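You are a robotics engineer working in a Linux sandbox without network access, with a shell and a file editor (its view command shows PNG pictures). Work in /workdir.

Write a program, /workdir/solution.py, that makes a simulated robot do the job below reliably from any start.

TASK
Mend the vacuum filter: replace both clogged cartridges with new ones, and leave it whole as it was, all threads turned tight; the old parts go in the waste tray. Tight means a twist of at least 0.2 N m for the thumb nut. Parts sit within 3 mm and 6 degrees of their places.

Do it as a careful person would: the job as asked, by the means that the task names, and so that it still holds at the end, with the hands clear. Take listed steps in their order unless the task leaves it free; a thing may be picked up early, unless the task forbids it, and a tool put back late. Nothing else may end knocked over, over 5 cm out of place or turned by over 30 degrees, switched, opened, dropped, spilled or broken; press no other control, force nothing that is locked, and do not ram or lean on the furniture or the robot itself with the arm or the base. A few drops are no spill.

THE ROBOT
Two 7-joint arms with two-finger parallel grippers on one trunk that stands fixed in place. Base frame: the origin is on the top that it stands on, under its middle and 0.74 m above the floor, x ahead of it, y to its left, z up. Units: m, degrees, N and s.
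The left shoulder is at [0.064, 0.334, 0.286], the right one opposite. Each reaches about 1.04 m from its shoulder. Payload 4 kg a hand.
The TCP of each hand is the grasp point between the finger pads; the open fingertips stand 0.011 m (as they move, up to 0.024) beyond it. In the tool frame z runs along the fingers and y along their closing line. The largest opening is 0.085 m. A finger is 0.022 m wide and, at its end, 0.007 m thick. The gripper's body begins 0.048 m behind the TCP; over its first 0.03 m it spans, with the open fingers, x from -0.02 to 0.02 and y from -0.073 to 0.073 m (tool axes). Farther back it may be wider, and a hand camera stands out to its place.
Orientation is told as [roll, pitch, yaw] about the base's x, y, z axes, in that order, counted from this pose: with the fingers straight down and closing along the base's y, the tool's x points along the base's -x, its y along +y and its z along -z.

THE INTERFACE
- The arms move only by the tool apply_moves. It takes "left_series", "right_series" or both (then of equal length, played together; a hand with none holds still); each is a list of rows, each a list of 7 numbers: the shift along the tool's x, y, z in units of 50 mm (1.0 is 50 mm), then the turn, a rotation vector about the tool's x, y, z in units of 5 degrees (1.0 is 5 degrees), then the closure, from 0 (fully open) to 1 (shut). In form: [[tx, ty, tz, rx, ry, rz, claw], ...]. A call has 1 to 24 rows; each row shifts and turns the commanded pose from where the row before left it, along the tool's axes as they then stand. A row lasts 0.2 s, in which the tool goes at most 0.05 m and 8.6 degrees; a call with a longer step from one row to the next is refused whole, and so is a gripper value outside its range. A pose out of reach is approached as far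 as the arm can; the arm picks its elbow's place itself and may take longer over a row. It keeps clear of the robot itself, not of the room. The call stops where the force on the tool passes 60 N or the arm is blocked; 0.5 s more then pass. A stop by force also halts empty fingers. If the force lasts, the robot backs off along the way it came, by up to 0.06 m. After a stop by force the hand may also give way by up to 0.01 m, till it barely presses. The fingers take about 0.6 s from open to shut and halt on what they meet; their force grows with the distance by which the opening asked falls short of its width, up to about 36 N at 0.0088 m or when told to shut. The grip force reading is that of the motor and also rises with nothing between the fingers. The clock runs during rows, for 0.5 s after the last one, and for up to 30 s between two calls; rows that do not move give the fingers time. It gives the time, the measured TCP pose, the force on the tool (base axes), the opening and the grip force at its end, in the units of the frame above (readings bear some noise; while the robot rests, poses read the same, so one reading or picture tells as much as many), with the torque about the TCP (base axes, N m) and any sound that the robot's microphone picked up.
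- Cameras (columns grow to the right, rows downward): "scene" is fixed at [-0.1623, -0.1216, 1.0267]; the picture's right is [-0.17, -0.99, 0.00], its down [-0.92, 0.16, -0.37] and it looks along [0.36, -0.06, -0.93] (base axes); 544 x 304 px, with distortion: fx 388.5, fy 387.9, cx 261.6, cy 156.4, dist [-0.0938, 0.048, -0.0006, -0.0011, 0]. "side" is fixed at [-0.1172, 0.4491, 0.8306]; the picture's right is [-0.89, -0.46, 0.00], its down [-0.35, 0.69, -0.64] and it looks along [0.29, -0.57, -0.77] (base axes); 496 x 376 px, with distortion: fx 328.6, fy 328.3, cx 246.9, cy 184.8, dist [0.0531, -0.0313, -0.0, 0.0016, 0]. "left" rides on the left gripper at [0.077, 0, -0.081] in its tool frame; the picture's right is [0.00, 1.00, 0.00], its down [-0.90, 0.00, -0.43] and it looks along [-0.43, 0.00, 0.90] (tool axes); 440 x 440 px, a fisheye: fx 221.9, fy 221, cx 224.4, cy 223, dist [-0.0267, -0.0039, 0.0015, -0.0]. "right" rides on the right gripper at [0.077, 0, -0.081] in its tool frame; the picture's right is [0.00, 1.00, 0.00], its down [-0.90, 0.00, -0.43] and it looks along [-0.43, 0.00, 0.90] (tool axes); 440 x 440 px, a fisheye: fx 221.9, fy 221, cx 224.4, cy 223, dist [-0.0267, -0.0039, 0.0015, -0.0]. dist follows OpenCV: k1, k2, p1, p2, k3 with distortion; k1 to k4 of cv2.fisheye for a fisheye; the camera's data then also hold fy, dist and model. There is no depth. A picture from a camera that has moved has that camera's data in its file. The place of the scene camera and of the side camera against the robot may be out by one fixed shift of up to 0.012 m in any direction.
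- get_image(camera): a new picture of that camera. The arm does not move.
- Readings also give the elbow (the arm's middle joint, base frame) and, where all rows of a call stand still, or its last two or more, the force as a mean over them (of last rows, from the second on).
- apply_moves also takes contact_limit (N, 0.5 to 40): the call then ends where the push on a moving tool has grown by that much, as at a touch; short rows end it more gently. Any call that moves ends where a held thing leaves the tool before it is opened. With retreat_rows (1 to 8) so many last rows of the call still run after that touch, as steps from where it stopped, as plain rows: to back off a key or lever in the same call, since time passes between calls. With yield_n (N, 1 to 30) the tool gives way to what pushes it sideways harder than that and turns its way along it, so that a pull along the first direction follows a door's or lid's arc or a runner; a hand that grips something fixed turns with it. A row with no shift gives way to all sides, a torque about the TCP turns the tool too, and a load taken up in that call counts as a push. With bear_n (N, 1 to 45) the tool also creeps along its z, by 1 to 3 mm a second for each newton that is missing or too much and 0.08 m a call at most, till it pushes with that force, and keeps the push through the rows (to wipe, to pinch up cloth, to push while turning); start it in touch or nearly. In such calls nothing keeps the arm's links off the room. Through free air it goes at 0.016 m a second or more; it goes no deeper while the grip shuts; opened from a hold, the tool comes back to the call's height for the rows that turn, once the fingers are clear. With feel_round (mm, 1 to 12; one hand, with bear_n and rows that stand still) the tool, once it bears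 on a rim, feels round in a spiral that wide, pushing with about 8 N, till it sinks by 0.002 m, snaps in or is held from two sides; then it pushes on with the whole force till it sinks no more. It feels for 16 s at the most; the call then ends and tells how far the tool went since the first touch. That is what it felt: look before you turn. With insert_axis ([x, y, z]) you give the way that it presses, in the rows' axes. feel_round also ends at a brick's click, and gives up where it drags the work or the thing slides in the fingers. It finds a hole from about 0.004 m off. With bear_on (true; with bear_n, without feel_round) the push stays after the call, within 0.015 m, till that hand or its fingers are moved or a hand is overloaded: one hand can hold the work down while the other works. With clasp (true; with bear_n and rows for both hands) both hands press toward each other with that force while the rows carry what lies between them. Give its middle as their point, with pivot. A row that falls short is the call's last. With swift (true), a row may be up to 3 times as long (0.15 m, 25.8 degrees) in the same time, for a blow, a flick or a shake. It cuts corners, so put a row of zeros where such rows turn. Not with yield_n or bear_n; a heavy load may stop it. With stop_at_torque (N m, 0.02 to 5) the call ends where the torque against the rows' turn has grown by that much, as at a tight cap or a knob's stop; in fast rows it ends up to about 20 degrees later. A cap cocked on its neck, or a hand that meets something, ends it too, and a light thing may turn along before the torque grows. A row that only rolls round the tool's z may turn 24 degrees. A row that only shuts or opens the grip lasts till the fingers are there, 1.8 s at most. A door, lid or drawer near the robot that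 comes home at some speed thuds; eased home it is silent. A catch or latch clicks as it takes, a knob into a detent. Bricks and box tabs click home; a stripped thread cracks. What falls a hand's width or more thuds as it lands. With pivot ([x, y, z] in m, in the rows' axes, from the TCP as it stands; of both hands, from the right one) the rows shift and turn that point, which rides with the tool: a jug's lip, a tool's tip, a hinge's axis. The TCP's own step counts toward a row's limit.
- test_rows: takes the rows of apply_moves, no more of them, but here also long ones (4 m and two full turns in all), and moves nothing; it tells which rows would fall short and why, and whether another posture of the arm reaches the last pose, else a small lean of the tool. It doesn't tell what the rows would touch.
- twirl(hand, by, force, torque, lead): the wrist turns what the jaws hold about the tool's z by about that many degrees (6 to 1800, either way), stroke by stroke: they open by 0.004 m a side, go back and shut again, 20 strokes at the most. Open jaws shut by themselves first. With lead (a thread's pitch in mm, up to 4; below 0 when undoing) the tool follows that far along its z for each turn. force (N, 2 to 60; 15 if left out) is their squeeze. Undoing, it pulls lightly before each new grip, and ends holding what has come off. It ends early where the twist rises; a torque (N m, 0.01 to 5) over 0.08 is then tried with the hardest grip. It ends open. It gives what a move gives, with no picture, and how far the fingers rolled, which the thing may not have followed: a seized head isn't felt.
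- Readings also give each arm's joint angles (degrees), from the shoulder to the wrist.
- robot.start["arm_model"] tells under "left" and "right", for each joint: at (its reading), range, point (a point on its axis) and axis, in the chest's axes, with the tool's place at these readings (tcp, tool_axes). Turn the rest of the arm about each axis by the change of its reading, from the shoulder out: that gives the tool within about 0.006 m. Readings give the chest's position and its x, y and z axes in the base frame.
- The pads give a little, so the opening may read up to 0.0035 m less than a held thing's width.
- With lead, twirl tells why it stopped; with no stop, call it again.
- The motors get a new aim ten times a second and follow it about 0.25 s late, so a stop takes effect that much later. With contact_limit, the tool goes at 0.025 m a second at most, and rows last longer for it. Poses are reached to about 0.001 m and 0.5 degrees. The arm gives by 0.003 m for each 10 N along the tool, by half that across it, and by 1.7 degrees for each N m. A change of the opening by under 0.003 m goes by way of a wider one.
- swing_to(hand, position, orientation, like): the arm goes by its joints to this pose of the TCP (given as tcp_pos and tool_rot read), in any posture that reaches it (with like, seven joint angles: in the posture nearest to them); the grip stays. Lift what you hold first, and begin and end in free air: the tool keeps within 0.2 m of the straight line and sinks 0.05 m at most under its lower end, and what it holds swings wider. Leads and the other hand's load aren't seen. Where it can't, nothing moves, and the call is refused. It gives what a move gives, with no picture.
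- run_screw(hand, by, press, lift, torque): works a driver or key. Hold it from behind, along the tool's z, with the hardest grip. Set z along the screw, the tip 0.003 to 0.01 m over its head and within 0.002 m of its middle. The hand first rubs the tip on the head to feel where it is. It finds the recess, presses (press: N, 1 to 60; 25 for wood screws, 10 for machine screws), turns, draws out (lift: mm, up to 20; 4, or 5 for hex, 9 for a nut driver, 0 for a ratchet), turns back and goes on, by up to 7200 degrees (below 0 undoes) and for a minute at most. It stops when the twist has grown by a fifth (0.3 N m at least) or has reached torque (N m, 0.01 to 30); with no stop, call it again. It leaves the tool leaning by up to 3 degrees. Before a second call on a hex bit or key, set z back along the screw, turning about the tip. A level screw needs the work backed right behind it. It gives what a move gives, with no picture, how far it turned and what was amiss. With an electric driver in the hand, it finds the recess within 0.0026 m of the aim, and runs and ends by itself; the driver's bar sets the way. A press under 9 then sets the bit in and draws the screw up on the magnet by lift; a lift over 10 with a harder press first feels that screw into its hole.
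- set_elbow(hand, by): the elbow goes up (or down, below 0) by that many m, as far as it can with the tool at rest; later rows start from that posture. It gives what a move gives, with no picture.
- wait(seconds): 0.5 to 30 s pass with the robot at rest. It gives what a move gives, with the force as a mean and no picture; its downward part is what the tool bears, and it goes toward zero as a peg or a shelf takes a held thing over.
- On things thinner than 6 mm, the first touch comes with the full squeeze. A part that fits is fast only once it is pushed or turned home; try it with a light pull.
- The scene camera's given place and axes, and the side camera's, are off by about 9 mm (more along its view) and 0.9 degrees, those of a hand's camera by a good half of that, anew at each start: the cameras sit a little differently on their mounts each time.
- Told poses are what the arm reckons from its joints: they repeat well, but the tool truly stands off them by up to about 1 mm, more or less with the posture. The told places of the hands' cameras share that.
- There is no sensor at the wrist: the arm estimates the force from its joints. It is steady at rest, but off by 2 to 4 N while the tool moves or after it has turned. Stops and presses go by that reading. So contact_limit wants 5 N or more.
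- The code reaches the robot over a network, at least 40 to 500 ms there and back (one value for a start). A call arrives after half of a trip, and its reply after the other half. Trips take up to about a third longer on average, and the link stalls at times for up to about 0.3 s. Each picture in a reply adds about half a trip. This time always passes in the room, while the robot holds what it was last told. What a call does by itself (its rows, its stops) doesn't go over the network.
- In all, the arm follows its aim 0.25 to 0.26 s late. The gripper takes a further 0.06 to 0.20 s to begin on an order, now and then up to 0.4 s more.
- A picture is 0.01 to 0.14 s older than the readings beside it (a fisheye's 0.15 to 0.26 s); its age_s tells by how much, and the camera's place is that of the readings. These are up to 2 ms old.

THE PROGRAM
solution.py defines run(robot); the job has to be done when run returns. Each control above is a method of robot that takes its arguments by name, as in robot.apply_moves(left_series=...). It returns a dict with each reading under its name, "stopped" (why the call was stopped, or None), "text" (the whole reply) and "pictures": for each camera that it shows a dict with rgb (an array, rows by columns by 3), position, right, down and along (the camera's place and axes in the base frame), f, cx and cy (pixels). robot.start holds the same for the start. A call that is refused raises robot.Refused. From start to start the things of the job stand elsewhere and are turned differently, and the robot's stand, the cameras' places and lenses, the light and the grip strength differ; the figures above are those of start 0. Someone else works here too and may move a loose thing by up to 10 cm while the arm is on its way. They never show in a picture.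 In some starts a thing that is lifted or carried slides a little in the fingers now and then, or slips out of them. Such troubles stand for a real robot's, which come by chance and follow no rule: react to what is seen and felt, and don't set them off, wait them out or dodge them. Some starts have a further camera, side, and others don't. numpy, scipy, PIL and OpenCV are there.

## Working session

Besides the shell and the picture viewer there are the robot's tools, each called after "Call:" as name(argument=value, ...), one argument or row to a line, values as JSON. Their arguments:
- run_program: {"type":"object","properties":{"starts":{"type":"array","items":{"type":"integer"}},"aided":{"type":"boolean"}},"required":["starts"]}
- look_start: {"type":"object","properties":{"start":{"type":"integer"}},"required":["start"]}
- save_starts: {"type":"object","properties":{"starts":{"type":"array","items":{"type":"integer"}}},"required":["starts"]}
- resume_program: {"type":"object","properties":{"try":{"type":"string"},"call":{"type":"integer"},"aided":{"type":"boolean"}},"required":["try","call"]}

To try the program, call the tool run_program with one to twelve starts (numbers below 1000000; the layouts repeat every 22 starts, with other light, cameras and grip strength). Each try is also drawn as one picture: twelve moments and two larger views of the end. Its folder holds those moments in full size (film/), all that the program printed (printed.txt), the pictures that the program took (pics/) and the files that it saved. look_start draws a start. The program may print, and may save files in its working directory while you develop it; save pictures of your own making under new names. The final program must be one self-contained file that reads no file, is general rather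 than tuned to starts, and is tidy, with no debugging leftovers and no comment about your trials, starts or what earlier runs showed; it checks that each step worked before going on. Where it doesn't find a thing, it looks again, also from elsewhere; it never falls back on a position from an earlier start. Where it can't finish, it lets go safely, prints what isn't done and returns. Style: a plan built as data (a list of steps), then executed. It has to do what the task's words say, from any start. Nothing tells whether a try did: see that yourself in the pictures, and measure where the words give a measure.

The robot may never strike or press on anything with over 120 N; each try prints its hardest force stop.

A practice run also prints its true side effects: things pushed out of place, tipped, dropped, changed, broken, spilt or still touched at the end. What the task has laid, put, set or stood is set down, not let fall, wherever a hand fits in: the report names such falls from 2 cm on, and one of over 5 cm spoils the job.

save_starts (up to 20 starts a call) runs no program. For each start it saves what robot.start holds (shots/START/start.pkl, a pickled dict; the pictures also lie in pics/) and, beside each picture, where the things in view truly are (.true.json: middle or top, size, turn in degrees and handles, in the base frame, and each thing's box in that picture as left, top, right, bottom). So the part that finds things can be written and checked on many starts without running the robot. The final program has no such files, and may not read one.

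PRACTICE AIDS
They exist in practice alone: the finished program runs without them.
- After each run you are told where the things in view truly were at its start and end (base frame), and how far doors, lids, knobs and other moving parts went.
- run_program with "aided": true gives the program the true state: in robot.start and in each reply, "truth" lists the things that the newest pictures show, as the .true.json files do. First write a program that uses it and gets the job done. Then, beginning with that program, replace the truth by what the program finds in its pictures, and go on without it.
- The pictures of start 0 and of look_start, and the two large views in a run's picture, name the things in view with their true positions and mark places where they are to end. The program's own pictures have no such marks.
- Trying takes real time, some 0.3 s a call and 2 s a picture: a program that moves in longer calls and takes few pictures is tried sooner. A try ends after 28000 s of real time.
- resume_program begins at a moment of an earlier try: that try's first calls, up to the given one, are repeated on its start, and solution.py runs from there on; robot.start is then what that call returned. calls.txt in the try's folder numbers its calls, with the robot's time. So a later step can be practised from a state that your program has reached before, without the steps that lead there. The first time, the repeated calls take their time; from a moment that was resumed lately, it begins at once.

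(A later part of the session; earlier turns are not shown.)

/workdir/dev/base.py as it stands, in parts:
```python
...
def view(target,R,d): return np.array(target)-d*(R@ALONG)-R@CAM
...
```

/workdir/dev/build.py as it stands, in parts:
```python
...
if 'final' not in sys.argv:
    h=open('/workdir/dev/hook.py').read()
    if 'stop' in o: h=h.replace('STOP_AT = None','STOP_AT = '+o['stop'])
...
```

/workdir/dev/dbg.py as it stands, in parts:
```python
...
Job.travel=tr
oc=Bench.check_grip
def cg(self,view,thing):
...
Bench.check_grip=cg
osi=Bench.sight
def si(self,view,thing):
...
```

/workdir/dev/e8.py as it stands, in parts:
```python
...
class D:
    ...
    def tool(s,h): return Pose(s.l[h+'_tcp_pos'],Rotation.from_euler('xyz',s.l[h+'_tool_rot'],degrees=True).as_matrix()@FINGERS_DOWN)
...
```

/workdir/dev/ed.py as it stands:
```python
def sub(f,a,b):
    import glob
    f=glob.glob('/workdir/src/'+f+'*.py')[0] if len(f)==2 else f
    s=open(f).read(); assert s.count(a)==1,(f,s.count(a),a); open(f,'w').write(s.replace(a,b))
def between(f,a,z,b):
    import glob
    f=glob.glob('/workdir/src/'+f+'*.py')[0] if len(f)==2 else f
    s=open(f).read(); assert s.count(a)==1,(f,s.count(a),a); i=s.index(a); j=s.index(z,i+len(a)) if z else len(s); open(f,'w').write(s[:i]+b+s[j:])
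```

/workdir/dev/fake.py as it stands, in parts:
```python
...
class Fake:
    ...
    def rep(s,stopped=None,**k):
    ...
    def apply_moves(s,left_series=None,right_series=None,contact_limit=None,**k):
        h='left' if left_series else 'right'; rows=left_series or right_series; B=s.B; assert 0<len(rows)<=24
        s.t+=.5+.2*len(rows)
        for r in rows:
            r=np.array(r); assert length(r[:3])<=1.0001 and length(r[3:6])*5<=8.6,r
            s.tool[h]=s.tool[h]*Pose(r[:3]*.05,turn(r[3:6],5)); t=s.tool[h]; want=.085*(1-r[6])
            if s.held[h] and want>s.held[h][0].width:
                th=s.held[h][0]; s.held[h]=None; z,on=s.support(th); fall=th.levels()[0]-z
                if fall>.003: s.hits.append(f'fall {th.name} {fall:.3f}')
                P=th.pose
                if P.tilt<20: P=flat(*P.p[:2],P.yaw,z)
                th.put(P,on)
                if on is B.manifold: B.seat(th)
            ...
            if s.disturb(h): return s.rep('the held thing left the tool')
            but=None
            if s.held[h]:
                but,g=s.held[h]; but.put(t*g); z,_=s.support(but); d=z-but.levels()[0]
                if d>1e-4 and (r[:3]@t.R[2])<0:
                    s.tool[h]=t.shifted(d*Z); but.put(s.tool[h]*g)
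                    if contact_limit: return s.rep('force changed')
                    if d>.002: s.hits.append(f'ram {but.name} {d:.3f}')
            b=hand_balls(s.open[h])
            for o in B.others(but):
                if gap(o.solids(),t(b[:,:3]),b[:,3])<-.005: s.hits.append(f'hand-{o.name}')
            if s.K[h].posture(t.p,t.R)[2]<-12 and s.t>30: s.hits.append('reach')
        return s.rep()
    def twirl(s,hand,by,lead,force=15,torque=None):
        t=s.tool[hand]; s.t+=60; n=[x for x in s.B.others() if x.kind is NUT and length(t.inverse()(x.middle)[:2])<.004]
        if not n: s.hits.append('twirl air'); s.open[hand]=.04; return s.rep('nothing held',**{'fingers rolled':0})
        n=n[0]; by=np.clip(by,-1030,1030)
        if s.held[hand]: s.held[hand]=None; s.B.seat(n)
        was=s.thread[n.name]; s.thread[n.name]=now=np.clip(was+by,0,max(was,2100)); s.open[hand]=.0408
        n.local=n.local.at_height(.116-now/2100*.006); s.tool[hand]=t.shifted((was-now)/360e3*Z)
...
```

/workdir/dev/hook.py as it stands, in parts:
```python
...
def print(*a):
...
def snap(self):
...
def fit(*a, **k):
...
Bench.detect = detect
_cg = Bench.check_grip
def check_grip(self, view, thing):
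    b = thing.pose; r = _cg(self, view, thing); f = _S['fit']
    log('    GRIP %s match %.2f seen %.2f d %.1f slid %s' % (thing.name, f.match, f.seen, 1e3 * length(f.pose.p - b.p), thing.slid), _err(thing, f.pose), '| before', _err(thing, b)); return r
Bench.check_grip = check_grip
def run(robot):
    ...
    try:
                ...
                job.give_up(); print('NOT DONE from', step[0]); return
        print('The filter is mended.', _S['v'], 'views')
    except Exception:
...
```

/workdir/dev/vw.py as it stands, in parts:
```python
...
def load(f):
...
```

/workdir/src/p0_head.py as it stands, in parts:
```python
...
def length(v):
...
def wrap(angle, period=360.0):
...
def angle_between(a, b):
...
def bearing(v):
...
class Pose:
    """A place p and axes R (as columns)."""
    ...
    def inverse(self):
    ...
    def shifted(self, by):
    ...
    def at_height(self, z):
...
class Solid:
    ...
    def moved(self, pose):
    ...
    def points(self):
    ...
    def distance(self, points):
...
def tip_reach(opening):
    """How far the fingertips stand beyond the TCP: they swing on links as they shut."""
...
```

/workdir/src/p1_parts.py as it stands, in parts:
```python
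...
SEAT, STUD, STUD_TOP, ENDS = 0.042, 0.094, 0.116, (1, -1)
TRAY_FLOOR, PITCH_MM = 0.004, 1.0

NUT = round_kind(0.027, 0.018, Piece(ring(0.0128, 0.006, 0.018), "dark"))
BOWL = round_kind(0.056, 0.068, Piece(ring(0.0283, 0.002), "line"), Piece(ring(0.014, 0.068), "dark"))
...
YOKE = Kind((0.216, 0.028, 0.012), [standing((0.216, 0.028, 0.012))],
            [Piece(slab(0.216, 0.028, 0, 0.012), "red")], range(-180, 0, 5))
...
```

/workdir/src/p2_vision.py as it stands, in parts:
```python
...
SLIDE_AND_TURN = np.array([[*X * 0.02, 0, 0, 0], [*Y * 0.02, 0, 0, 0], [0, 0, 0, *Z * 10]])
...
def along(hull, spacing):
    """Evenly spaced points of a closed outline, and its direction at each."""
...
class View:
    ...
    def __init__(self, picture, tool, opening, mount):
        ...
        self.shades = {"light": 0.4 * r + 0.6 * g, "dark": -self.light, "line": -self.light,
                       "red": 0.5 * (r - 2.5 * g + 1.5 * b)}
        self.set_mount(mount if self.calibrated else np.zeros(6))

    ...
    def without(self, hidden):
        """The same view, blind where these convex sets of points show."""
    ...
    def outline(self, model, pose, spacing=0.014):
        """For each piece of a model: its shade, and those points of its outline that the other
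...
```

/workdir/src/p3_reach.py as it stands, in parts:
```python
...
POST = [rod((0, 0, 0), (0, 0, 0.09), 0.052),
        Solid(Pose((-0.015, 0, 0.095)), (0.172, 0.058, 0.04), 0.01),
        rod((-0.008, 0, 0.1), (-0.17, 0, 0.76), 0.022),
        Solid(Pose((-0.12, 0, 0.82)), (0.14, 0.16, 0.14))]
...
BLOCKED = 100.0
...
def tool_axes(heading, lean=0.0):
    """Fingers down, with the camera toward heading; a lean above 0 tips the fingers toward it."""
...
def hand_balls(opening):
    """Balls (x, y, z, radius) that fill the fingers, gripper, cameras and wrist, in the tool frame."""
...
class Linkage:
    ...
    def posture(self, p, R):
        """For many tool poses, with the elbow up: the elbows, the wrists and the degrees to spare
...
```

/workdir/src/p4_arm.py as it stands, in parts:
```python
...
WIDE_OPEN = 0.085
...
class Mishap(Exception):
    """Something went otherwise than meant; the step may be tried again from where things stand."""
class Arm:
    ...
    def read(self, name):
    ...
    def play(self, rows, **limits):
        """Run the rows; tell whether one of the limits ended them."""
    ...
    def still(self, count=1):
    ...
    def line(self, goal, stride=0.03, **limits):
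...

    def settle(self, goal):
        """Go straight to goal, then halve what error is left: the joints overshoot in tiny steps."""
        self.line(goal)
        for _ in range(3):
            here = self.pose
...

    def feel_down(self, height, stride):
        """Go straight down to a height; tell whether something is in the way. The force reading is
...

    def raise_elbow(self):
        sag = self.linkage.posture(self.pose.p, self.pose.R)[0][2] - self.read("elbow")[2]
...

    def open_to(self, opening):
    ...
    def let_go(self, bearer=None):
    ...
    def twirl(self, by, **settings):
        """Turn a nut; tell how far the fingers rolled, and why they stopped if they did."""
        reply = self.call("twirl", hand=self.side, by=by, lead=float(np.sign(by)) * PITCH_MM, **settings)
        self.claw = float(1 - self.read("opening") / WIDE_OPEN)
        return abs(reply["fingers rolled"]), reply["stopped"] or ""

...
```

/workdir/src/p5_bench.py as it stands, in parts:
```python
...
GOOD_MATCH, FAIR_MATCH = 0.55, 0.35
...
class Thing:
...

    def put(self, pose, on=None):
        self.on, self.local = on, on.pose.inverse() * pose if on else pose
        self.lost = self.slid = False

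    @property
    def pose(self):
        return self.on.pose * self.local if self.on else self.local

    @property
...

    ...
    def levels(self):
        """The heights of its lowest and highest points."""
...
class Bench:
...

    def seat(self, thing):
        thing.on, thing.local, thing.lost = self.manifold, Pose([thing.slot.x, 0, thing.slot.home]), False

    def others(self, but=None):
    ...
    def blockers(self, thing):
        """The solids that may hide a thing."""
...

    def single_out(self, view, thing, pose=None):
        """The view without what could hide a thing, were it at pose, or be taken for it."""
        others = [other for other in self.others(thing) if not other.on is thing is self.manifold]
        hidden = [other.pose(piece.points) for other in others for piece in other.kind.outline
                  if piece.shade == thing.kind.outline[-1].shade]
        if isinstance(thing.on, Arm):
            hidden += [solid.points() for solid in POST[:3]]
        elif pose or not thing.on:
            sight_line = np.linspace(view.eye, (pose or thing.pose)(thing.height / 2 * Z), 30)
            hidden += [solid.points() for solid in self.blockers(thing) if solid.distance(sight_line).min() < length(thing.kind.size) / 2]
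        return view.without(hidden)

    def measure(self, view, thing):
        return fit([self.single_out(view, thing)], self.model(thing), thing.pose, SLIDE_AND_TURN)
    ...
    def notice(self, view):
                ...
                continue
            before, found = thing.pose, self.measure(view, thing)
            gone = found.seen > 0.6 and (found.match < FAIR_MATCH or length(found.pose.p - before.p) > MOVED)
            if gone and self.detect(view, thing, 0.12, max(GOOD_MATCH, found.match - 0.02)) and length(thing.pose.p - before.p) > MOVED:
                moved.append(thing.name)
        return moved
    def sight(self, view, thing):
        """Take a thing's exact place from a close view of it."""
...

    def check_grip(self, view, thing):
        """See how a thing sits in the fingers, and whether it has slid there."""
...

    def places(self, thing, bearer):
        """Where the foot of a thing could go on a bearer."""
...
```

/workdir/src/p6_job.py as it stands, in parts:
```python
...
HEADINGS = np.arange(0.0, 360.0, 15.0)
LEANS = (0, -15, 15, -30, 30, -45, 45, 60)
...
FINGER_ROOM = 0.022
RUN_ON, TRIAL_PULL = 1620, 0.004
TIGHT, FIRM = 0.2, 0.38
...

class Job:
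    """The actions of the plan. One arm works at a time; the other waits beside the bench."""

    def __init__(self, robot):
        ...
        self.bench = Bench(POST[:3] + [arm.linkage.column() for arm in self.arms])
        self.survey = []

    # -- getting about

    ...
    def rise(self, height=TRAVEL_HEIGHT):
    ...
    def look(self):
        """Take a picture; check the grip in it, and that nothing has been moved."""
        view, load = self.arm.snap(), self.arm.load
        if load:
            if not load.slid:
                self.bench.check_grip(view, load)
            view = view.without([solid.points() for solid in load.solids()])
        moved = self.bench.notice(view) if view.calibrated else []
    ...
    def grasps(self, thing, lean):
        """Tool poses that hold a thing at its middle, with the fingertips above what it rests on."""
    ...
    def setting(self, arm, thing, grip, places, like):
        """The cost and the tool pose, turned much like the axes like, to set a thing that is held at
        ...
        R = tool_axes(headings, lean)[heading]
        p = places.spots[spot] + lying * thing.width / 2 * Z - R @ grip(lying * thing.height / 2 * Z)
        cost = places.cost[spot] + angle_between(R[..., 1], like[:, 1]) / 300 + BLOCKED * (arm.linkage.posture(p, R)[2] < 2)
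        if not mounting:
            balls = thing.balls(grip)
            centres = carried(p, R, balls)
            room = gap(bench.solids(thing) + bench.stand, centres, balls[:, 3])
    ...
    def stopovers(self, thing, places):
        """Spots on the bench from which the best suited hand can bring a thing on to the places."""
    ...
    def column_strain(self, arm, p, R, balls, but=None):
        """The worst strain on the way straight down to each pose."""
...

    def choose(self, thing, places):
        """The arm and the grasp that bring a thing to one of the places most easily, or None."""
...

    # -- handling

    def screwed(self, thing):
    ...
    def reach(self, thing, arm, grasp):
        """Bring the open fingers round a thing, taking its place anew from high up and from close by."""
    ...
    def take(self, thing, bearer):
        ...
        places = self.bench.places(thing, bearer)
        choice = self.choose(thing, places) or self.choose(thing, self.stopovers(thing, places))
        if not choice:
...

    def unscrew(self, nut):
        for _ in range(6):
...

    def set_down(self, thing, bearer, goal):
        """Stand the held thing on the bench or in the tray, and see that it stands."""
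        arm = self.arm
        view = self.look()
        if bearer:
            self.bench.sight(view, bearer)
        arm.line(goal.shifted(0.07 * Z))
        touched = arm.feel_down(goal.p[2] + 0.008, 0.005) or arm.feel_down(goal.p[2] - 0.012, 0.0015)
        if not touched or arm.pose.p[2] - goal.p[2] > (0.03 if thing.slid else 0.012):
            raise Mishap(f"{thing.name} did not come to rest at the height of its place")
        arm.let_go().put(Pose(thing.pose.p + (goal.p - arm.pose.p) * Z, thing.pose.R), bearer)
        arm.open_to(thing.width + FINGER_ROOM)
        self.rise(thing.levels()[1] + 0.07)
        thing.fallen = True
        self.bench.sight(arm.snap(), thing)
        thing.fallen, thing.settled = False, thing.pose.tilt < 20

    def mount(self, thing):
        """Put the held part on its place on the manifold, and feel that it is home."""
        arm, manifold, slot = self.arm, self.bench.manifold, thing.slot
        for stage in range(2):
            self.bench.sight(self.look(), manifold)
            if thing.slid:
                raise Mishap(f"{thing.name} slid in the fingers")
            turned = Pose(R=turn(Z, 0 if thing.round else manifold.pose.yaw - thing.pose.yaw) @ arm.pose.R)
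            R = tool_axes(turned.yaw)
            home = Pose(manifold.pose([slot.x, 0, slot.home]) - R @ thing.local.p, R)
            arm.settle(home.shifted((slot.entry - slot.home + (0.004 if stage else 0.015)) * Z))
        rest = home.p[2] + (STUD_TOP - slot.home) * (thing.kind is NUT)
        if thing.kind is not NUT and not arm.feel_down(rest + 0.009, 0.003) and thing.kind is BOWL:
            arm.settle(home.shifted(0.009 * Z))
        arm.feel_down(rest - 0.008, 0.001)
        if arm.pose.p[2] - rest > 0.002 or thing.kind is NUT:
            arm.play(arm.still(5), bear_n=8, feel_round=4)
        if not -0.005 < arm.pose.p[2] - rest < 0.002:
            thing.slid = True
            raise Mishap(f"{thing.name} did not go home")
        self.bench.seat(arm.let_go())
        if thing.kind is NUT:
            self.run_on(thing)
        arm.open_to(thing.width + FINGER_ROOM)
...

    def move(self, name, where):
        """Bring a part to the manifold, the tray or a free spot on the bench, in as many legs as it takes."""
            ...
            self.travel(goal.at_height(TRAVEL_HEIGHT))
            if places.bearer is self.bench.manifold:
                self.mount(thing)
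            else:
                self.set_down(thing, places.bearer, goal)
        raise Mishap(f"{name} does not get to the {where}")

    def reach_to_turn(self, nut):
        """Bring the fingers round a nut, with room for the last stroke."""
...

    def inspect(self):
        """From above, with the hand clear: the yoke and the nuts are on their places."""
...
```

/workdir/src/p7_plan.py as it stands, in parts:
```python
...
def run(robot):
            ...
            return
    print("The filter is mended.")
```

```bash
cd /workdir && python3 - <<'E'
import pickle
s=pickle.load(open('shots/3/start.pkl','rb'))
print(s['arm_model']['right']['range'])
E
grep -h twirl runs/014_start6/log.txt | cut -c1-420 | sed 's/  */ /g' | head -14; cd dev; python3 ev1.py '014_start[16]*'
```

```text
[[-175.0, 175.0], [-126.0, 126.0], [-175.0, 175.0], [2.0, 145.0], [-175.0, 175.0], [-117.0, 117.0], [-175.0, 175.0]]
 185.6 #51 twirl hand=left by=-1200 lead=-1.0 force=30 -> [0.2054, -0.1462, 0.1402] [0.5, -0.4, -69.9] [-0.6, -1.7, -0.4] [0.21, -0.12, -0.13] 0.0409 ['fingers rolled: -890.0', 'strokes: 6'] 
 255.4 #52 twirl hand=left by=-1200 lead=-1.0 force=30 -> [0.2058, -0.1463, 0.1424] [-0.2, 0.4, -70.3] [-0.6, -1.3, 0.0] [0.07, 0.05, -0.1] 0.0409 ['fingers rolled: -720.0', 'strokes: 5'] 
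 307.0 #53 twirl hand=left by=-1200 lead=-1.0 force=30 -> [0.2053, -0.1465, 0.1493] [0.2, 0.0, -70.5] [0.0, -2.4, -0.2] [0.32, 0.04, -0.1] 0.0267 ['fingers rolled: -540.0', 'strokes: 4', 'stopped: it has come off its thread and is still held'] 
 417.6 #84 twirl hand=left by=-1200 lead=-1.0 force=30 -> [0.1204, 0.0218, 0.1408] [0.5, -0.2, -95.1] [-1.0, 4.4, 0.6] [-0.44, -0.02, 0.04] 0.038 ['fingers rolled: -850.0', 'strokes: 5'] 
 492.8 #85 twirl hand=left by=-1200 lead=-1.0 force=30 -> [0.1202, 0.0221, 0.1433] [0.5, 0.5, -44.8] [-1.6, 3.5, 0.6] [-0.37, -0.13, -0.08] 0.038 ['fingers rolled: -770.0', 'strokes: 5'] 
 546.9 #86 twirl hand=left by=-1200 lead=-1.0 force=30 -> [0.1211, 0.021, 0.15] [0.0, 0.6, -45.0] [-0.2, 3.6, 0.1] [-0.31, 0.06, 0.04] 0.0248 ['fingers rolled: -540.0', 'strokes: 4', 'stopped: it has come off its thread and is still held'] 
 1361.6 #552 twirl hand=left by=1620 lead=1.0 force=20 torque=0.3 -> [0.2025, -0.1468, 0.1413] [0.1, -0.3, -92.5] [1.1, -5.5, -0.8] [0.52, 0.05, -0.02] 0.0409 ['fingers rolled: 930.0', 'strokes: 6'] 
 1419.6 #553 twirl hand=left by=690.0 lead=1.0 force=20 torque=0.3 -> [0.2027, -0.147, 0.1397] [0.0, -0.1, -63.2] [1.3, -2.8, -2.1] [0.29, -0.02, -0.03] 0.0409 ['fingers rolled: 690.0', 'strokes: 5'] 
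 1538.2 #595 twirl hand=left by=1620 lead=1.0 force=20 torque=0.3 -> [0.1197, 0.0215, 0.1428] [0.2, 0.2, -139.9] [1.0, -0.9, -0.1] [0.02, 0.0, -0.12] 0.0393 ['fingers rolled: 830.0', 'strokes: 6'] 
 1607.9 #596 twirl hand=left by=790.0 lead=1.0 force=20 torque=0.3 -> [0.1192, 0.0217, 0.1417] [0.2, -1.1, -30.2] [1.1, 0.3, -0.3] [-0.1, 0.09, 0.02] 0.038 ['fingers rolled: 790.0', 'strokes: 6'] 
 1677.6 #615 twirl hand=left by=900 lead=1.0 force=20 torque=0.3 -> [0.1194, 0.0216, 0.1354] [-0.1, -0.1, 65.9] [0.2, 0.1, -0.8] [-0.07, -0.08, 0.09] 0.0396 ['fingers rolled: 542.0', 'strokes: 5', 'stopped: the twist at the wrist rose to the torque asked for'] 
 1816.3 #686 twirl hand=left by=900 lead=1.0 force=20 torque=0.3 -> [0.2026, -0.1467, 0.1354] [0.0, 0.1, -25.5] [0.5, -5.0, -0.8] [0.41, 0.03, 0.04] 0.0399 ['fingers rolled: 407.0', 'strokes: 6', 'stopped: the twist at the wrist rose to the torque asked for'] 
('bowl', '014:12') 25 match [0.59 0.63 0.76] err near [1.4 3.5] all [1.4 3.5] worst 064
('bowl', '014:17') 27 match [0.45 0.63 0.78] err near [1.1 3.3] all [2.2 9.8] worst 045
('bowl', '014:6') 34 match [0.32 0.64 0.73] err near [0.8 1.8] all [0.9 2.4] worst 061
('leaflet', '014:12') 8 match [0.77 0.81 0.87] err near [0.1 0.2] all [2.6 3.8] worst 009
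('manifold', '014:12') 60 match [0.75 0.8  0.89] err near [0.5 1.3] all [0.5 2.1] worst 090
('manifold', '014:17') 55 match [0.68 0.77 0.86] err near [1.  3.1] all [1.1 5.4] worst 055
('manifold', '014:6') 58 match [0.79 0.88 0.95] err near [0.8 1.5] all [0.8 1.5] worst 090
('new', '014:12') 42 match [0.81 0.83 0.98] err near [0.6 1.3] all [1.2 4.4] worst 050
('new', '014:17') 31 match [0.51 0.83 0.96] err near [0.9 4.1] all [1.4 5.2] worst 037
('new', '014:6') 43 match [0.7  0.78 0.92] err near [0.6 1.4] all [1.1 2.9] worst 047
('nut', '014:12') 71 match [0.77 0.89 1.  ] err near [0.5 1.3] all [0.7 2.1] worst 059
('nut', '014:17') 58 match [0.48 0.7  0.94] err near [1.3 5.1] all [1.4 5.1] worst 076
('nut', '014:6') 81 match [0.8  0.92 0.99] err near [1.2 1.9] all [1.4 4. ] worst 076
('old', '014:12') 21 match [0.81 0.95 0.97] err near [0.8 1.8] all [ 0.8 19.1] worst 089
('old', '014:17') 40 match [0.8  0.98 1.  ] err near [1.1 2. ] all [1.1 3.5] worst 085
('old', '014:6') 47 match [0.7  0.92 0.99] err near [0.8 6.3] all [ 1.3 11.5] worst 090
('tray', '014:12') 11 match [0.43 0.46 0.85] err near [2.1 2.7] all [2.2 5.8] worst 038
('tray', '014:17') 21 match [0.53 0.62 0.88] err near [1.1 3.5] all [1.7 3.5] worst 035
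('tray', '014:6') 34 match [0.49 0.56 0.81] err near [0.9 3.6] all [1.2 4.1] worst 090
('yoke', '014:12') 14 match [0.33 0.33 0.56] err near [0.9 1.9] all [1.2 1.9] worst 074
('yoke', '014:17') 19 match [0.81 0.86 0.97] err near [1.2 1.8] all [1.6 6.2] worst 058
('yoke', '014:6') 12 match [0.99 0.99 1.  ] err near [0.6 1. ] all [1.1 3.7] worst 033
```

```bash
cd /workdir && cp -r src src_v14 && cd dev && cat > /tmp/e1.py <<'E'
from ed import *
# ---- arm
sub('p4','''    def settle(self, goal):
        """Go straight to goal, then halve what error is left: the joints overshoot in tiny steps."""
        self.line(goal)
''','''    def roll(self, by, lead=0.0):
        """Turn the hand clockwise about its own axis, and follow a thread of that lead."""
        count = int(np.ceil(abs(by) / 22))
        self.play([[0, 0, by / count / 360 * lead / 0.05, 0, 0, by / count / 5, self.claw] for _ in range(count)])

    def settle(self, goal):
        """Go straight to goal, then halve what error is left: the joints overshoot in tiny steps."""
        if length(goal.p - self.pose.p) > 0.0015 or angle_between(goal.R.T, self.pose.R.T).max() > 1:
            self.line(goal, 0.012 if self.load else 0.03)
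''')
sub('p4','''lead=float(np.sign(by)) * PITCH_MM, **settings)
        self.claw = float(1 - self.read("opening") / WIDE_OPEN)
        return abs(reply["fingers rolled"]), reply["stopped"] or ""''','''lead=float(np.sign(by)) * 1000 * PITCH, **settings)
        self.claw = float(1 - self.read("opening") / WIDE_OPEN)
        return reply["fingers rolled"], reply["stopped"] or ""''')
sub('p1','TRAY_FLOOR, PITCH_MM = 0.004, 1.0','TRAY_FLOOR, PITCH = 0.004, 0.001')
sub('p2','"red": 0.5 * (r - 2.5 * g + 1.5 * b)}','"red": r - 2.5 * g + 1.5 * b}')
# ---- bench
sub('p5','''        self.lost = self.slid = False
''','''        self.lost = False
''')
between('p5','    def single_out(','    def measure(','''    def single_out(self, view, thing, pose=None):
        """The view without what could hide a thing, were it at pose, or be taken for it."""
        if not pose and (thing.on is self.manifold or isinstance(thing.on, Arm)):
            return view.without([solid.points() for solid in POST[:3]])
        others = [other for other in self.others(thing) if not other.on is thing is self.manifold]
        hidden = [other.pose(piece.points) for other in others for piece in other.kind.outline
                  if piece.shade == thing.kind.outline[-1].shade]
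        if pose or not thing.on:
            sight_line = np.linspace(view.eye, (pose or thing.pose)(thing.height / 2 * Z), 30)
            hidden += [solid.points() for solid in self.blockers(thing) if solid.distance(sight_line).min() < length(thing.kind.size) / 2]
        return view.without(hidden)

''')
sub('p5','''        before, found = thing.pose, self.measure(view, thing)
        if found.match > GOOD_MATCH or''','''        before, found = thing.pose, self.measure(view, thing)
        if found.seen < 0.15:
            return
        if found.match > GOOD_MATCH or''')
between('p5','    def check_grip(','    def places(','''    def in_hand(self, view, thing):
        """The pose in which a view shows a held thing, taken to be at the height that it should have."""
        ahead = np.cross(Z, view.tool.R[:, 1])
        freedom = np.array([[*ahead * 0.02, 0, 0, 0]]) if thing.round else SLIDE_AND_TURN
        found = fit([self.single_out(view, thing)], thing.kind.outline, thing.pose, freedom, (12, 8, 5, 3, 2))
        return found.pose if found.seen > 0.15 and found.match > FAIR_MATCH else thing.pose

''')
E
python3 /tmp/e1.py 2>&1 || PYTHONPATH=. python3 /tmp/e1.py; python3 ev1.py '014_start[16]*' | grep yoke; grep -h "GRIP yoke" ../runs/014*/log.txt | cut -c1-250
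```

```text
Traceback (most recent call last):
  File "/tmp/e1.py", line 1, in <module>
    from ed import *
ModuleNotFoundError: No module named 'ed'
('yoke', '014:12') 14 match [0.57 0.6  0.75] err near [0.7 1.6] all [0.9 1.6] worst 074
('yoke', '014:17') 19 match [0.92 0.93 0.97] err near [1.3 1.8] all [1.6 6.2] worst 060
('yoke', '014:6') 12 match [0.99 1.   1.  ] err near [0.6 1. ] all [1.1 3.8] worst 036
  690.1     GRIP yoke match 0.55 seen 0.77 d 0.4 slid False at [ 0.4033 -0.2567  0.1764] tilt 0 ERR [-0.7 -0.7  0.4] yaw -0.4 ttilt 0 | before at [ 0.4036 -0.2564  0.1764] tilt 0 ERR [-0.4 -0.4  0.4] yaw -0.3 ttilt 0
 1329.7     GRIP yoke match 0.85 seen 0.77 d 0.3 slid False at [0.1811 0.1371 0.1793] tilt 1 ERR [-0.9 -0.9  0.3] yaw 0.0 ttilt 1 | before at [0.1814 0.1372 0.1793] tilt 1 ERR [-0.6 -0.8  0.3] yaw 0.0 ttilt 1
 1335.7     GRIP yoke match 0.91 seen 0.76 d 0.2 slid False at [0.1807 0.137  0.1365] tilt 0 ERR [-0.3 -1.   0.5] yaw -0.0 ttilt 0 | before at [0.1808 0.1372 0.1365] tilt 0 ERR [-0.2 -0.8  0.5] yaw -0.1 ttilt 0
  612.3     GRIP yoke match 1.00 seen 0.42 d 0.6 slid False at [0.1151 0.1758 0.1786] tilt 0 ERR [ 0.1  1.8 -0.4] yaw -0.2 ttilt 0 | before at [0.1156 0.1755 0.1786] tilt 0 ERR [ 0.6  1.5 -0.4] yaw -0.1 ttilt 0
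 1224.4     GRIP yoke match 0.94 seen 0.75 d 0.9 slid False at [ 0.161  -0.075   0.1769] tilt 0 ERR [-1.   1.  -0.1] yaw -0.5 ttilt 0 | before at [ 0.1617 -0.0756  0.1769] tilt 0 ERR [-0.3  0.4 -0.1] yaw 0.0 ttilt 0
 1228.2     GRIP yoke match 0.93 seen 0.76 d 0.1 slid False at [ 0.1615 -0.0769  0.1372] tilt 1 ERR [-0.5  1.1  0.2] yaw -0.4 ttilt 0 | before at [ 0.1615 -0.0768  0.1372] tilt 1 ERR [-0.5  1.2  0.2] yaw -0.4 ttilt 0
  609.0     GRIP yoke match 1.00 seen 0.69 d 0.5 slid False at [0.4189 0.2393 0.1779] tilt 0 ERR [-0.1  0.3 -0.1] yaw -0.2 ttilt 0 | before at [0.419  0.2398 0.1779] tilt 0 ERR [-0.   0.8 -0.1] yaw -0.1 ttilt 0
 1224.4     GRIP yoke match 1.00 seen 0.70 d 0.6 slid False at [ 0.1609 -0.0614  0.1768] tilt 0 ERR [-0.1  0.6 -0.2] yaw -0.4 ttilt 0 | before at [ 0.1614 -0.061   0.1768] tilt 0 ERR [ 0.4  1.  -0.2] yaw -0.4 ttilt 0
 1227.4     GRIP yoke match 1.00 seen 0.71 d 0.2 slid False at [ 0.162  -0.0607  0.1372] tilt 0 ERR [-1.   0.3  0.2] yaw -0.4 ttilt 0 | before at [ 0.1618 -0.0606  0.1372] tilt 0 ERR [-1.2  0.4  0.2] yaw -0.4 ttilt 0
```

```bash
cd /workdir && grep -rhi "twirl" runs/*/log.txt runs/*/printed.txt runs/*/calls.txt 2>/dev/null | grep -o "stopped.*" | sort | uniq -c | cut -c1-250; echo; grep -h "feel_round" runs/01*/log.txt | grep -o "\[[\"'].*" | cut -c1-330 | head -8; echo; grep -ho "heard[^]]*" runs/01*/log.txt | sort | uniq -c; grep -h "left the\|leaves" runs/015*/log.txt | cut -c1-400
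```

```text
     11 stopped: it has come off its thread and is still held'] 
      1 stopped: it turns too hard, or the strokes slip, at about 0.02 N m'] 
      2 stopped: the grip shut on nothing'] 
      6 stopped: the jaws are shut, and hold nothing'] 
      7 stopped: the twist at the wrist rose to the torque asked for'] 

['the right tool went since the first touch: [-0.0001, 0.0001, -0.0011]'] 
['the right tool went since the first touch: [0.0001, 0.0003, -0.0004]', 'stopped in row 5 (right hand): it sank and bears again, or is held from two sides; the commanded pose is now the measured one'] 
['the left tool went since the first touch: [-0.0024, -0.0031, -0.0044]', 'stopped in row 5 (left hand): it sank and bears again, or is held from two sides; the commanded pose is now the measured one'] 
['the right tool went since the first touch: [-0.0033, 0.0014, -0.0045]', 'stopped in row 5 (right hand): it sank and bears again, or is held from two sides; the commanded pose is now the measured one'] 
['the right tool went since the first touch: [-0.0015, 0.0005, -0.0042]', 'stopped in row 5 (right hand): it sank and bears again, or is held from two sides; the commanded pose is now the measured one'] 
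['the left tool went since the first touch: [-0.0038, -0.0015, -0.0004]'] 
['the right tool went since the first touch: [0.0029, -0.0001, -0.0001]', 'stopped in row 5 (right hand): it sank and bears again, or is held from two sides; the commanded pose is now the measured one'] 
['the left tool went since the first touch: [-0.0023, -0.0007, -0.0004]'] 

      1 heard: thud'
```

```bash
cd /workdir/dev && cat > /tmp/e2.py <<'E'
from ed import *
between('p5','    def in_hand(','    def places(','''    def in_hand(self, view, thing):
        """Where a view shows a held thing, if it is at the height that it should have."""
        ahead = np.cross(Z, view.tool.R[:, 1])
        freedom = np.array([[*ahead * 0.02, 0, 0, 0]]) if thing.round else SLIDE_AND_TURN
        return fit([self.single_out(view, thing)], thing.kind.outline, thing.pose, freedom, (12, 8, 5, 3, 2))

''')
between('p6','RUN_ON, TRIAL_PULL','\n\nclass Job','''SLIDE = 0.014
NUT_HOLD, LIGHT_GRIP = 0.028, 0.0225
STROKE, LAST_STROKE, LAST_TURN = 170, 130, 1.1 * PITCH
TIGHT, FIRM = 0.22, 0.3
''')
sub('p6','''        self.survey = []

''','''        self.survey, self.doubts = [], []

''')
sub('p6','''        """Take a picture; check the grip in it, and that nothing has been moved."""
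        view, load = self.arm.snap(), self.arm.load
        if load:
            if not load.slid:
                self.bench.check_grip(view, load)
''','''        """Take a picture; check in it that a held yoke has not slid, and that nothing has been moved."""
        view, load = self.arm.snap(), self.arm.load
        if load and load.kind is YOKE:
            found = self.bench.in_hand(view, load)
            load.slid |= found.match < FAIR_MATCH or length(found.pose.p - load.pose.p) > 0.0025
            if not load.slid:
                load.put(found.pose, self.arm)
        if load:
''')
sub('p6','''        p = places.spots[spot] + lying * thing.width / 2 * Z - R @ grip(lying * thing.height / 2 * Z)
        cost = places.cost[spot] + angle_between(R[..., 1], like[:, 1]) / 300 + BLOCKED * (arm.linkage.posture(p, R)[2] < 2)
''','''        p = places.spots[spot] + lying * thing.width / 2 * Z - R @ grip(lying * thing.height / 2 * Z)
        cost = places.cost[spot] + angle_between(R[..., 1], like[:, 1]) / 300 + BLOCKED * (arm.linkage.posture(p, R)[2] < 2)
        if mounting and thing.kind is NUT:
            cost += self.turning_cost(arm, thing, headings)[heading]
''')
between('p6','    def choose(','    # -- handling','''    def room_to_turn(self, arm, nut, headings):
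        """How far a hand can turn on a nut's stud from each heading: clockwise, and counter-clockwise."""
        p = self.bench.manifold.pose([nut.slot.x, 0, nut.slot.home + NUT_HOLD])
        ahead, twists, balls = bearing(p - arm.linkage.foot), np.arange(-160, 161, 10), hand_balls(nut.width + FINGER_ROOM)
        strain = self.column_strain(arm, np.tile(p, (len(twists), 1)), tool_axes(ahead + twists), balls, nut)
        strain[[0, -1]] = BLOCKED
        stops = twists[strain >= BLOCKED] - np.clip(wrap(headings - ahead), -160, 160)[..., None]
        return np.array([np.where(way * stops >= 0, way * stops, 320).min(-1) for way in (-1, 1)]).clip(10) - 10

    def turning_cost(self, arm, nut, headings):
        return 400 / (self.room_to_turn(arm, nut, headings).sum(0) + 1)

    def holds(self, thing):
        """Ways to take hold of a thing, as (cost, arm, grasp), the easiest first."""
        options = []
        for arm, lean in itertools.product(self.arms, LEANS if thing.round and not self.screwed(thing) else [0]):
            p, R = self.grasps(thing, lean)
            cost = self.column_strain(arm, p, R, hand_balls(thing.width + FINGER_ROOM), thing) + abs(lean) / 20
            cost += angle_between(R[..., 1], arm.pose.R[:, 1]) / 600 if arm is self.arm else 0.8
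            if self.screwed(thing):
                cost += self.turning_cost(arm, thing, HEADINGS)
            options += [(cost[n], arm, Pose(p[n], R[n])) for n in np.argsort(cost)[:2 if len(p) == 2 else 1]]
        return sorted(options, key=lambda option: option[0])

    def choose(self, thing, places):
        """The arm and the grasp that bring a thing to one of the places most easily, or None."""
        choice, least = None, BLOCKED
        for cost, arm, grasp in self.holds(thing):
            grip = grasp.inverse() * thing.pose
            if cost < least and (grip.R[2, 2] < 0 or thing.pose.tilt > 135):
                cost += self.setting(arm, thing, grip, places, grasp.R)[0]
                if cost < least:
                    choice, least = (arm, grasp), cost
        return choice

''')
sub('p6','''        choice = self.choose(thing, places) or self.choose(thing, self.stopovers(thing, places))''',
'''        choice = (not thing.slid and self.choose(thing, places)) or self.choose(thing, self.stopovers(thing, places))''')
between('p6','    def unscrew(','    def move(','''    def set_down(self, thing, bearer, goal):
        """Stand the held thing on the bench or in the tray, and see that it stands."""
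        arm = self.arm
        view = self.look()
        if bearer:
            self.bench.sight(view, bearer)
        arm.line(goal.shifted(0.07 * Z), 0.02)
        touched = arm.feel_down(goal.p[2] + 0.01, 0.005) or arm.feel_down(goal.p[2] - 0.03, 0.0015)
        if not touched or arm.pose.p[2] - goal.p[2] > SLIDE * (1 + thing.slid):
            thing.slid = True
            raise Mishap(f"{thing.name} did not come to rest at the height of its place")
        arm.let_go().put(Pose(thing.pose.p + (goal.p - arm.pose.p) * Z, thing.pose.R), bearer)
        arm.open_to(thing.width + FINGER_ROOM)
        self.rise(thing.levels()[1] + 0.07)
        thing.slid, thing.fallen = False, True
        self.bench.sight(arm.snap(), thing)
        thing.fallen, thing.settled = False, thing.pose.tilt < 20

    def hold_over_slot(self, thing, clearance):
        """Bring the held part over its place on the manifold; tell the tool's pose when it is home."""
        arm, manifold, slot = self.arm, self.bench.manifold, thing.slot
        R = tool_axes(arm.pose.yaw + (0 if thing.round else manifold.pose.yaw - thing.pose.yaw))
        home = Pose(manifold.pose([slot.x, 0, slot.home]) - R @ thing.local.p, R)
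        arm.settle(home.shifted((slot.entry - slot.home + clearance) * Z))
        return home

    def line_up(self, thing):
        """Take the manifold's place anew from high up and from close by, and hold the part over it."""
        for clearance in (0.02, 0.009):
            self.bench.sight(self.look(), self.bench.manifold)
            if thing.slid:
                raise Mishap(f"{thing.name} slid in the fingers")
            home = self.hold_over_slot(thing, clearance)
        return home

    def mount(self, thing):
        """Put the held part on its place on the manifold, and feel that it is home."""
        arm, home = self.arm, self.line_up(thing)
        if not arm.feel_down(home.p[2] + 0.012, 0.003) and thing.kind is BOWL:
            arm.settle(home.shifted(0.012 * Z))
        touched = arm.feel_down(home.p[2] - SLIDE, 0.001)
        if touched and abs(arm.pose.p[2] - home.p[2]) > 0.0025:
            arm.feel_round()
        if not touched or arm.pose.p[2] - home.p[2] > 0.8 * SLIDE:
            thing.slid = True
            raise Mishap(f"{thing.name} did not go home")
        self.bench.seat(arm.let_go())
        arm.open_to(thing.width + FINGER_ROOM)
        self.check_seat(thing)

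    def check_seat(self, thing):
        """Touch the top of a fitted part with the shut fingertips: it has to be at its proper height."""
        arm, level = self.arm, thing.levels()[1] + tip_reach(0.0)
        arm.line(arm.pose.at_height(level + 0.016))
        arm.open_to(0.0)
        touched = arm.feel_down(level - 0.008, 0.0015)
        excess = arm.pose.p[2] - level
        self.rise()
        if not touched:
            thing.put(thing.pose)
            thing.lost = thing.fallen = True
            raise Mishap(f"{thing.name} has not stayed on the filter")
        if excess > 0.0025:
            thing.local, thing.slid = thing.local.shifted(excess * Z), True
            raise Mishap(f"{thing.name} stands {1000 * excess:.0f} mm too high")
        thing.settled = True

''')
sub('p6','''            if places.bearer is self.bench.manifold:
                self.mount(thing)
            else:
                self.set_down(thing, places.bearer, goal)
''','''            if places.bearer is not self.bench.manifold:
                self.set_down(thing, places.bearer, goal)
            elif thing.kind is NUT:
                self.screw_on(thing)
            else:
                self.mount(thing)
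''')
between('p6','    def reach_to_turn(','    def inspect(','''    # -- turning nuts

    def wind_back(self, nut, by):
        """Roll the hand back about a nut's stud; tell how much of a turn by that angle then has room."""
        arm = self.arm
        room = self.room_to_turn(arm, nut, arm.pose.yaw)
        if room.sum() < 30:
            raise Mishap(f"there is no room to turn {nut.name}")
        arm.roll(-room[1] if by > 0 else room[0])
        if not arm.load:
            arm.settle(Pose(nut.pose(NUT_HOLD * Z), tool_axes(arm.pose.yaw)))
        return float(np.clip(by, -room.sum(), room.sum()))

    def twirl(self, nut, by, **settings):
        """One stroke that feels the thread; tell whether the nut has come off or bears."""
        rolled, stopped = self.arm.twirl(by, **settings)
        nut.screw(rolled)
        if "nothing" in stopped:
            raise Mishap(f"the fingers did not find {nut.name}")
        return "come off" in stopped if by < 0 else bool(stopped)

    def spin(self, nut, distance):
        """Run a free nut down its stud by a distance, or up, with a grip that would slip rather than force."""
        arm, left = self.arm, distance / PITCH * 360
        while abs(left) > 60:
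            by = self.wind_back(nut, left)
            arm.open_to(LIGHT_GRIP)
            if arm.read("opening") < LIGHT_GRIP + 0.0012:
                raise Mishap(f"the fingers did not find {nut.name}")
            arm.roll(by, PITCH)
            arm.open_to(nut.width + 0.014)
            nut.screw(by)
            left -= by

    def unscrew(self, nut):
        for _ in range(16):
            if self.twirl(nut, self.wind_back(nut, -STROKE), force=30):
                return nut.put(nut.pose.at_height(self.arm.pose.p[2] - NUT_HOLD))
            self.spin(nut, min(nut.local.p[2] + LAST_TURN - STUD_TOP, 0))
        raise Mishap(f"{nut.name} does not come off")

    def screw_on(self, nut):
        """Set the held nut on its stud, and turn it most of the way down."""
        arm, by = self.arm, self.wind_back(nut, STROKE)
        rest = self.line_up(nut).p[2] + STUD_TOP - nut.slot.home
        if not arm.feel_down(rest - SLIDE, 0.001):
            nut.slid = True
            raise Mishap(f"{nut.name} missed its stud")
        nut.put(nut.pose.at_height(STUD_TOP), arm)
        found = self.bench.in_hand(arm.snap(), nut)
        if found.match > FAIR_MATCH and length(found.pose.p - nut.pose.p) > 0.0025:
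            nut.put(found.pose, arm)
            arm.line(arm.pose.shifted(0.004 * Z))
            self.hold_over_slot(nut, 0.004)
            arm.feel_down(arm.pose.p[2] - 0.01, 0.001)
        arm.feel_round()
        self.bench.seat(arm.let_go(), STUD_TOP)
        self.twirl(nut, by, force=20, torque=FIRM)
        self.spin(nut, nut.local.p[2] - LAST_TURN - nut.slot.home)
        nut.settled = True

    def wrench(self, nut):
        """Turn a nut on with the hardest grip till the twist is firm; tell the twist that it took.
        The hand presses down meanwhile, so that the filter does not turn along."""
        arm, twists, steps = self.arm, [], int(self.wind_back(nut, LAST_STROKE) // 5)
        idle = arm.twist()
        arm.open_to(0.0)
        arm.line(arm.pose.shifted(-0.003 * Z))
        while len(twists) < 3 or (len(twists) < steps and np.mean(twists[-3:]) - idle < FIRM):
            arm.roll(5)
            twists.append(arm.twist())
        arm.line(arm.pose.shifted(0.003 * Z))
        arm.open_to(nut.width + FINGER_ROOM)
        return np.convolve(twists, np.ones(3) / 3, "valid").max() - (idle + arm.twist()) / 2

    def tighten(self, name):
        """Turn a nut down till it bears, then on till its twist is measured to be enough."""
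        nut = self.bench.things[name]
        self.move(name, "manifold")
        cost, arm, grasp = self.holds(nut)[0]
        if cost >= BLOCKED:
            raise Mishap(f"no hand can get at {name}")
        self.reach(nut, arm, grasp)
        if not any(self.twirl(nut, self.wind_back(nut, STROKE), force=20, torque=FIRM) for _ in range(16)):
            self.bench.seat(nut, STUD_TOP)
            nut.settled = False
            raise Mishap(f"{name} has not caught its thread")
        for _ in range(3):
            twist = self.wrench(nut)
            if twist >= TIGHT:
                return print(f"{name} is tight: {twist:.2f} N m")
        self.doubts.append(f"{name} took only {twist:.2f} N m")

    # -- ending

''')
sub('p5','''    def seat(self, thing):
        thing.on, thing.local, thing.lost = self.manifold, Pose([thing.slot.x, 0, thing.slot.home]), False
''','''    def seat(self, thing, height=None):
        thing.on, thing.local, thing.lost = self.manifold, Pose([thing.slot.x, 0, height or thing.slot.home]), False
''')
sub('p5','''    @property
    def pose(self):
        return self.on.pose''','''    def screw(self, by):
        """Note that it has been turned clockwise on its stud by that much."""
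        self.local = self.local.at_height(np.clip(self.local.p[2] - by / 360 * PITCH, self.slot.home, STUD_TOP))

    @property
    def pose(self):
        return self.on.pose''')
sub('p4','''    def raise_elbow(self):''','''    def feel_round(self):
        """Let the held part find its seat, from where it touches."""
        self.play(self.still(5), bear_n=8, feel_round=4)

    def raise_elbow(self):''')
sub('p7','''    print("The filter is mended.")''','''    print("Not done: " + "; ".join(job.doubts) if job.doubts else "The filter is mended.")''')
sub('/workdir/dev/hook.py','''_cg = Bench.check_grip
def check_grip(self, view, thing):
    b = thing.pose; r = _cg(self, view, thing); f = _S['fit']''','''_cg = Bench.in_hand
def check_grip(self, view, thing):
    b = thing.pose; r = f = _cg(self, view, thing)''')
sub('/workdir/dev/hook.py','Bench.check_grip = check_grip','Bench.in_hand = check_grip')
sub('/workdir/dev/hook.py',"print('The filter is mended.', _S['v'], 'views')","print('The filter is mended.', job.doubts, _S['v'], 'views')")
between('/workdir/dev/dbg.py','oc=Bench.check_grip','osi=Bench.sight','')
# fake
F='/workdir/dev/fake.py'
sub(F,"assert length(r[:3])<=1.0001 and length(r[3:6])*5<=8.6,r","assert length(r[:3])<=1.0001 and length(r[3:6])*5<=(8.6 if r[3:5].any() else 24),r")
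sub(F,"            b=hand_balls(s.open[h])\n","""            elif s.open[h]<.001 and contact_limit:
                for o in B.others():
                    d=o.levels()[1]-(t.p[2]-tip_reach(0))
                    if o.slot and length((o.middle-t.p)[:2])<.02 and d>0: s.tool[h]=t.shifted(d*Z); return s.rep('force changed')
            b=hand_balls(s.open[h])
""")
sub(F,"s.t+=60; n=","s.t+=14; n=")
E
PYTHONPATH=. python3 /tmp/e2.py && python3 fake.py 3 13 2>&1 | tail
```

```text
nut 2 is tight: 0.33 N m
nut 1 is tight: 0.33 N m
3 OK r0 r1 r0 r3 r0 r0 r0 l3 l4 r4 r4 l4 l4 r4 r4 l4 l4 l4 l4 r4 l5 r5 r2 r2 r1  sim 1080 cpu 41 []
nut 2 is tight: 0.33 N m
nut 1 is tight: 0.33 N m
13 OK r0 r1 r0 r3 r0 r0 r0 l3 l4 r4 r4 r4 r4 r4 r4 l4 r8 r4 r4 r4 l5 r5 r2 r2 r1  sim 1082 cpu 42 ['hand-nut 1']
```

```bash
cd /workdir && python3 dev/build.py
```

```text
(no output)
```

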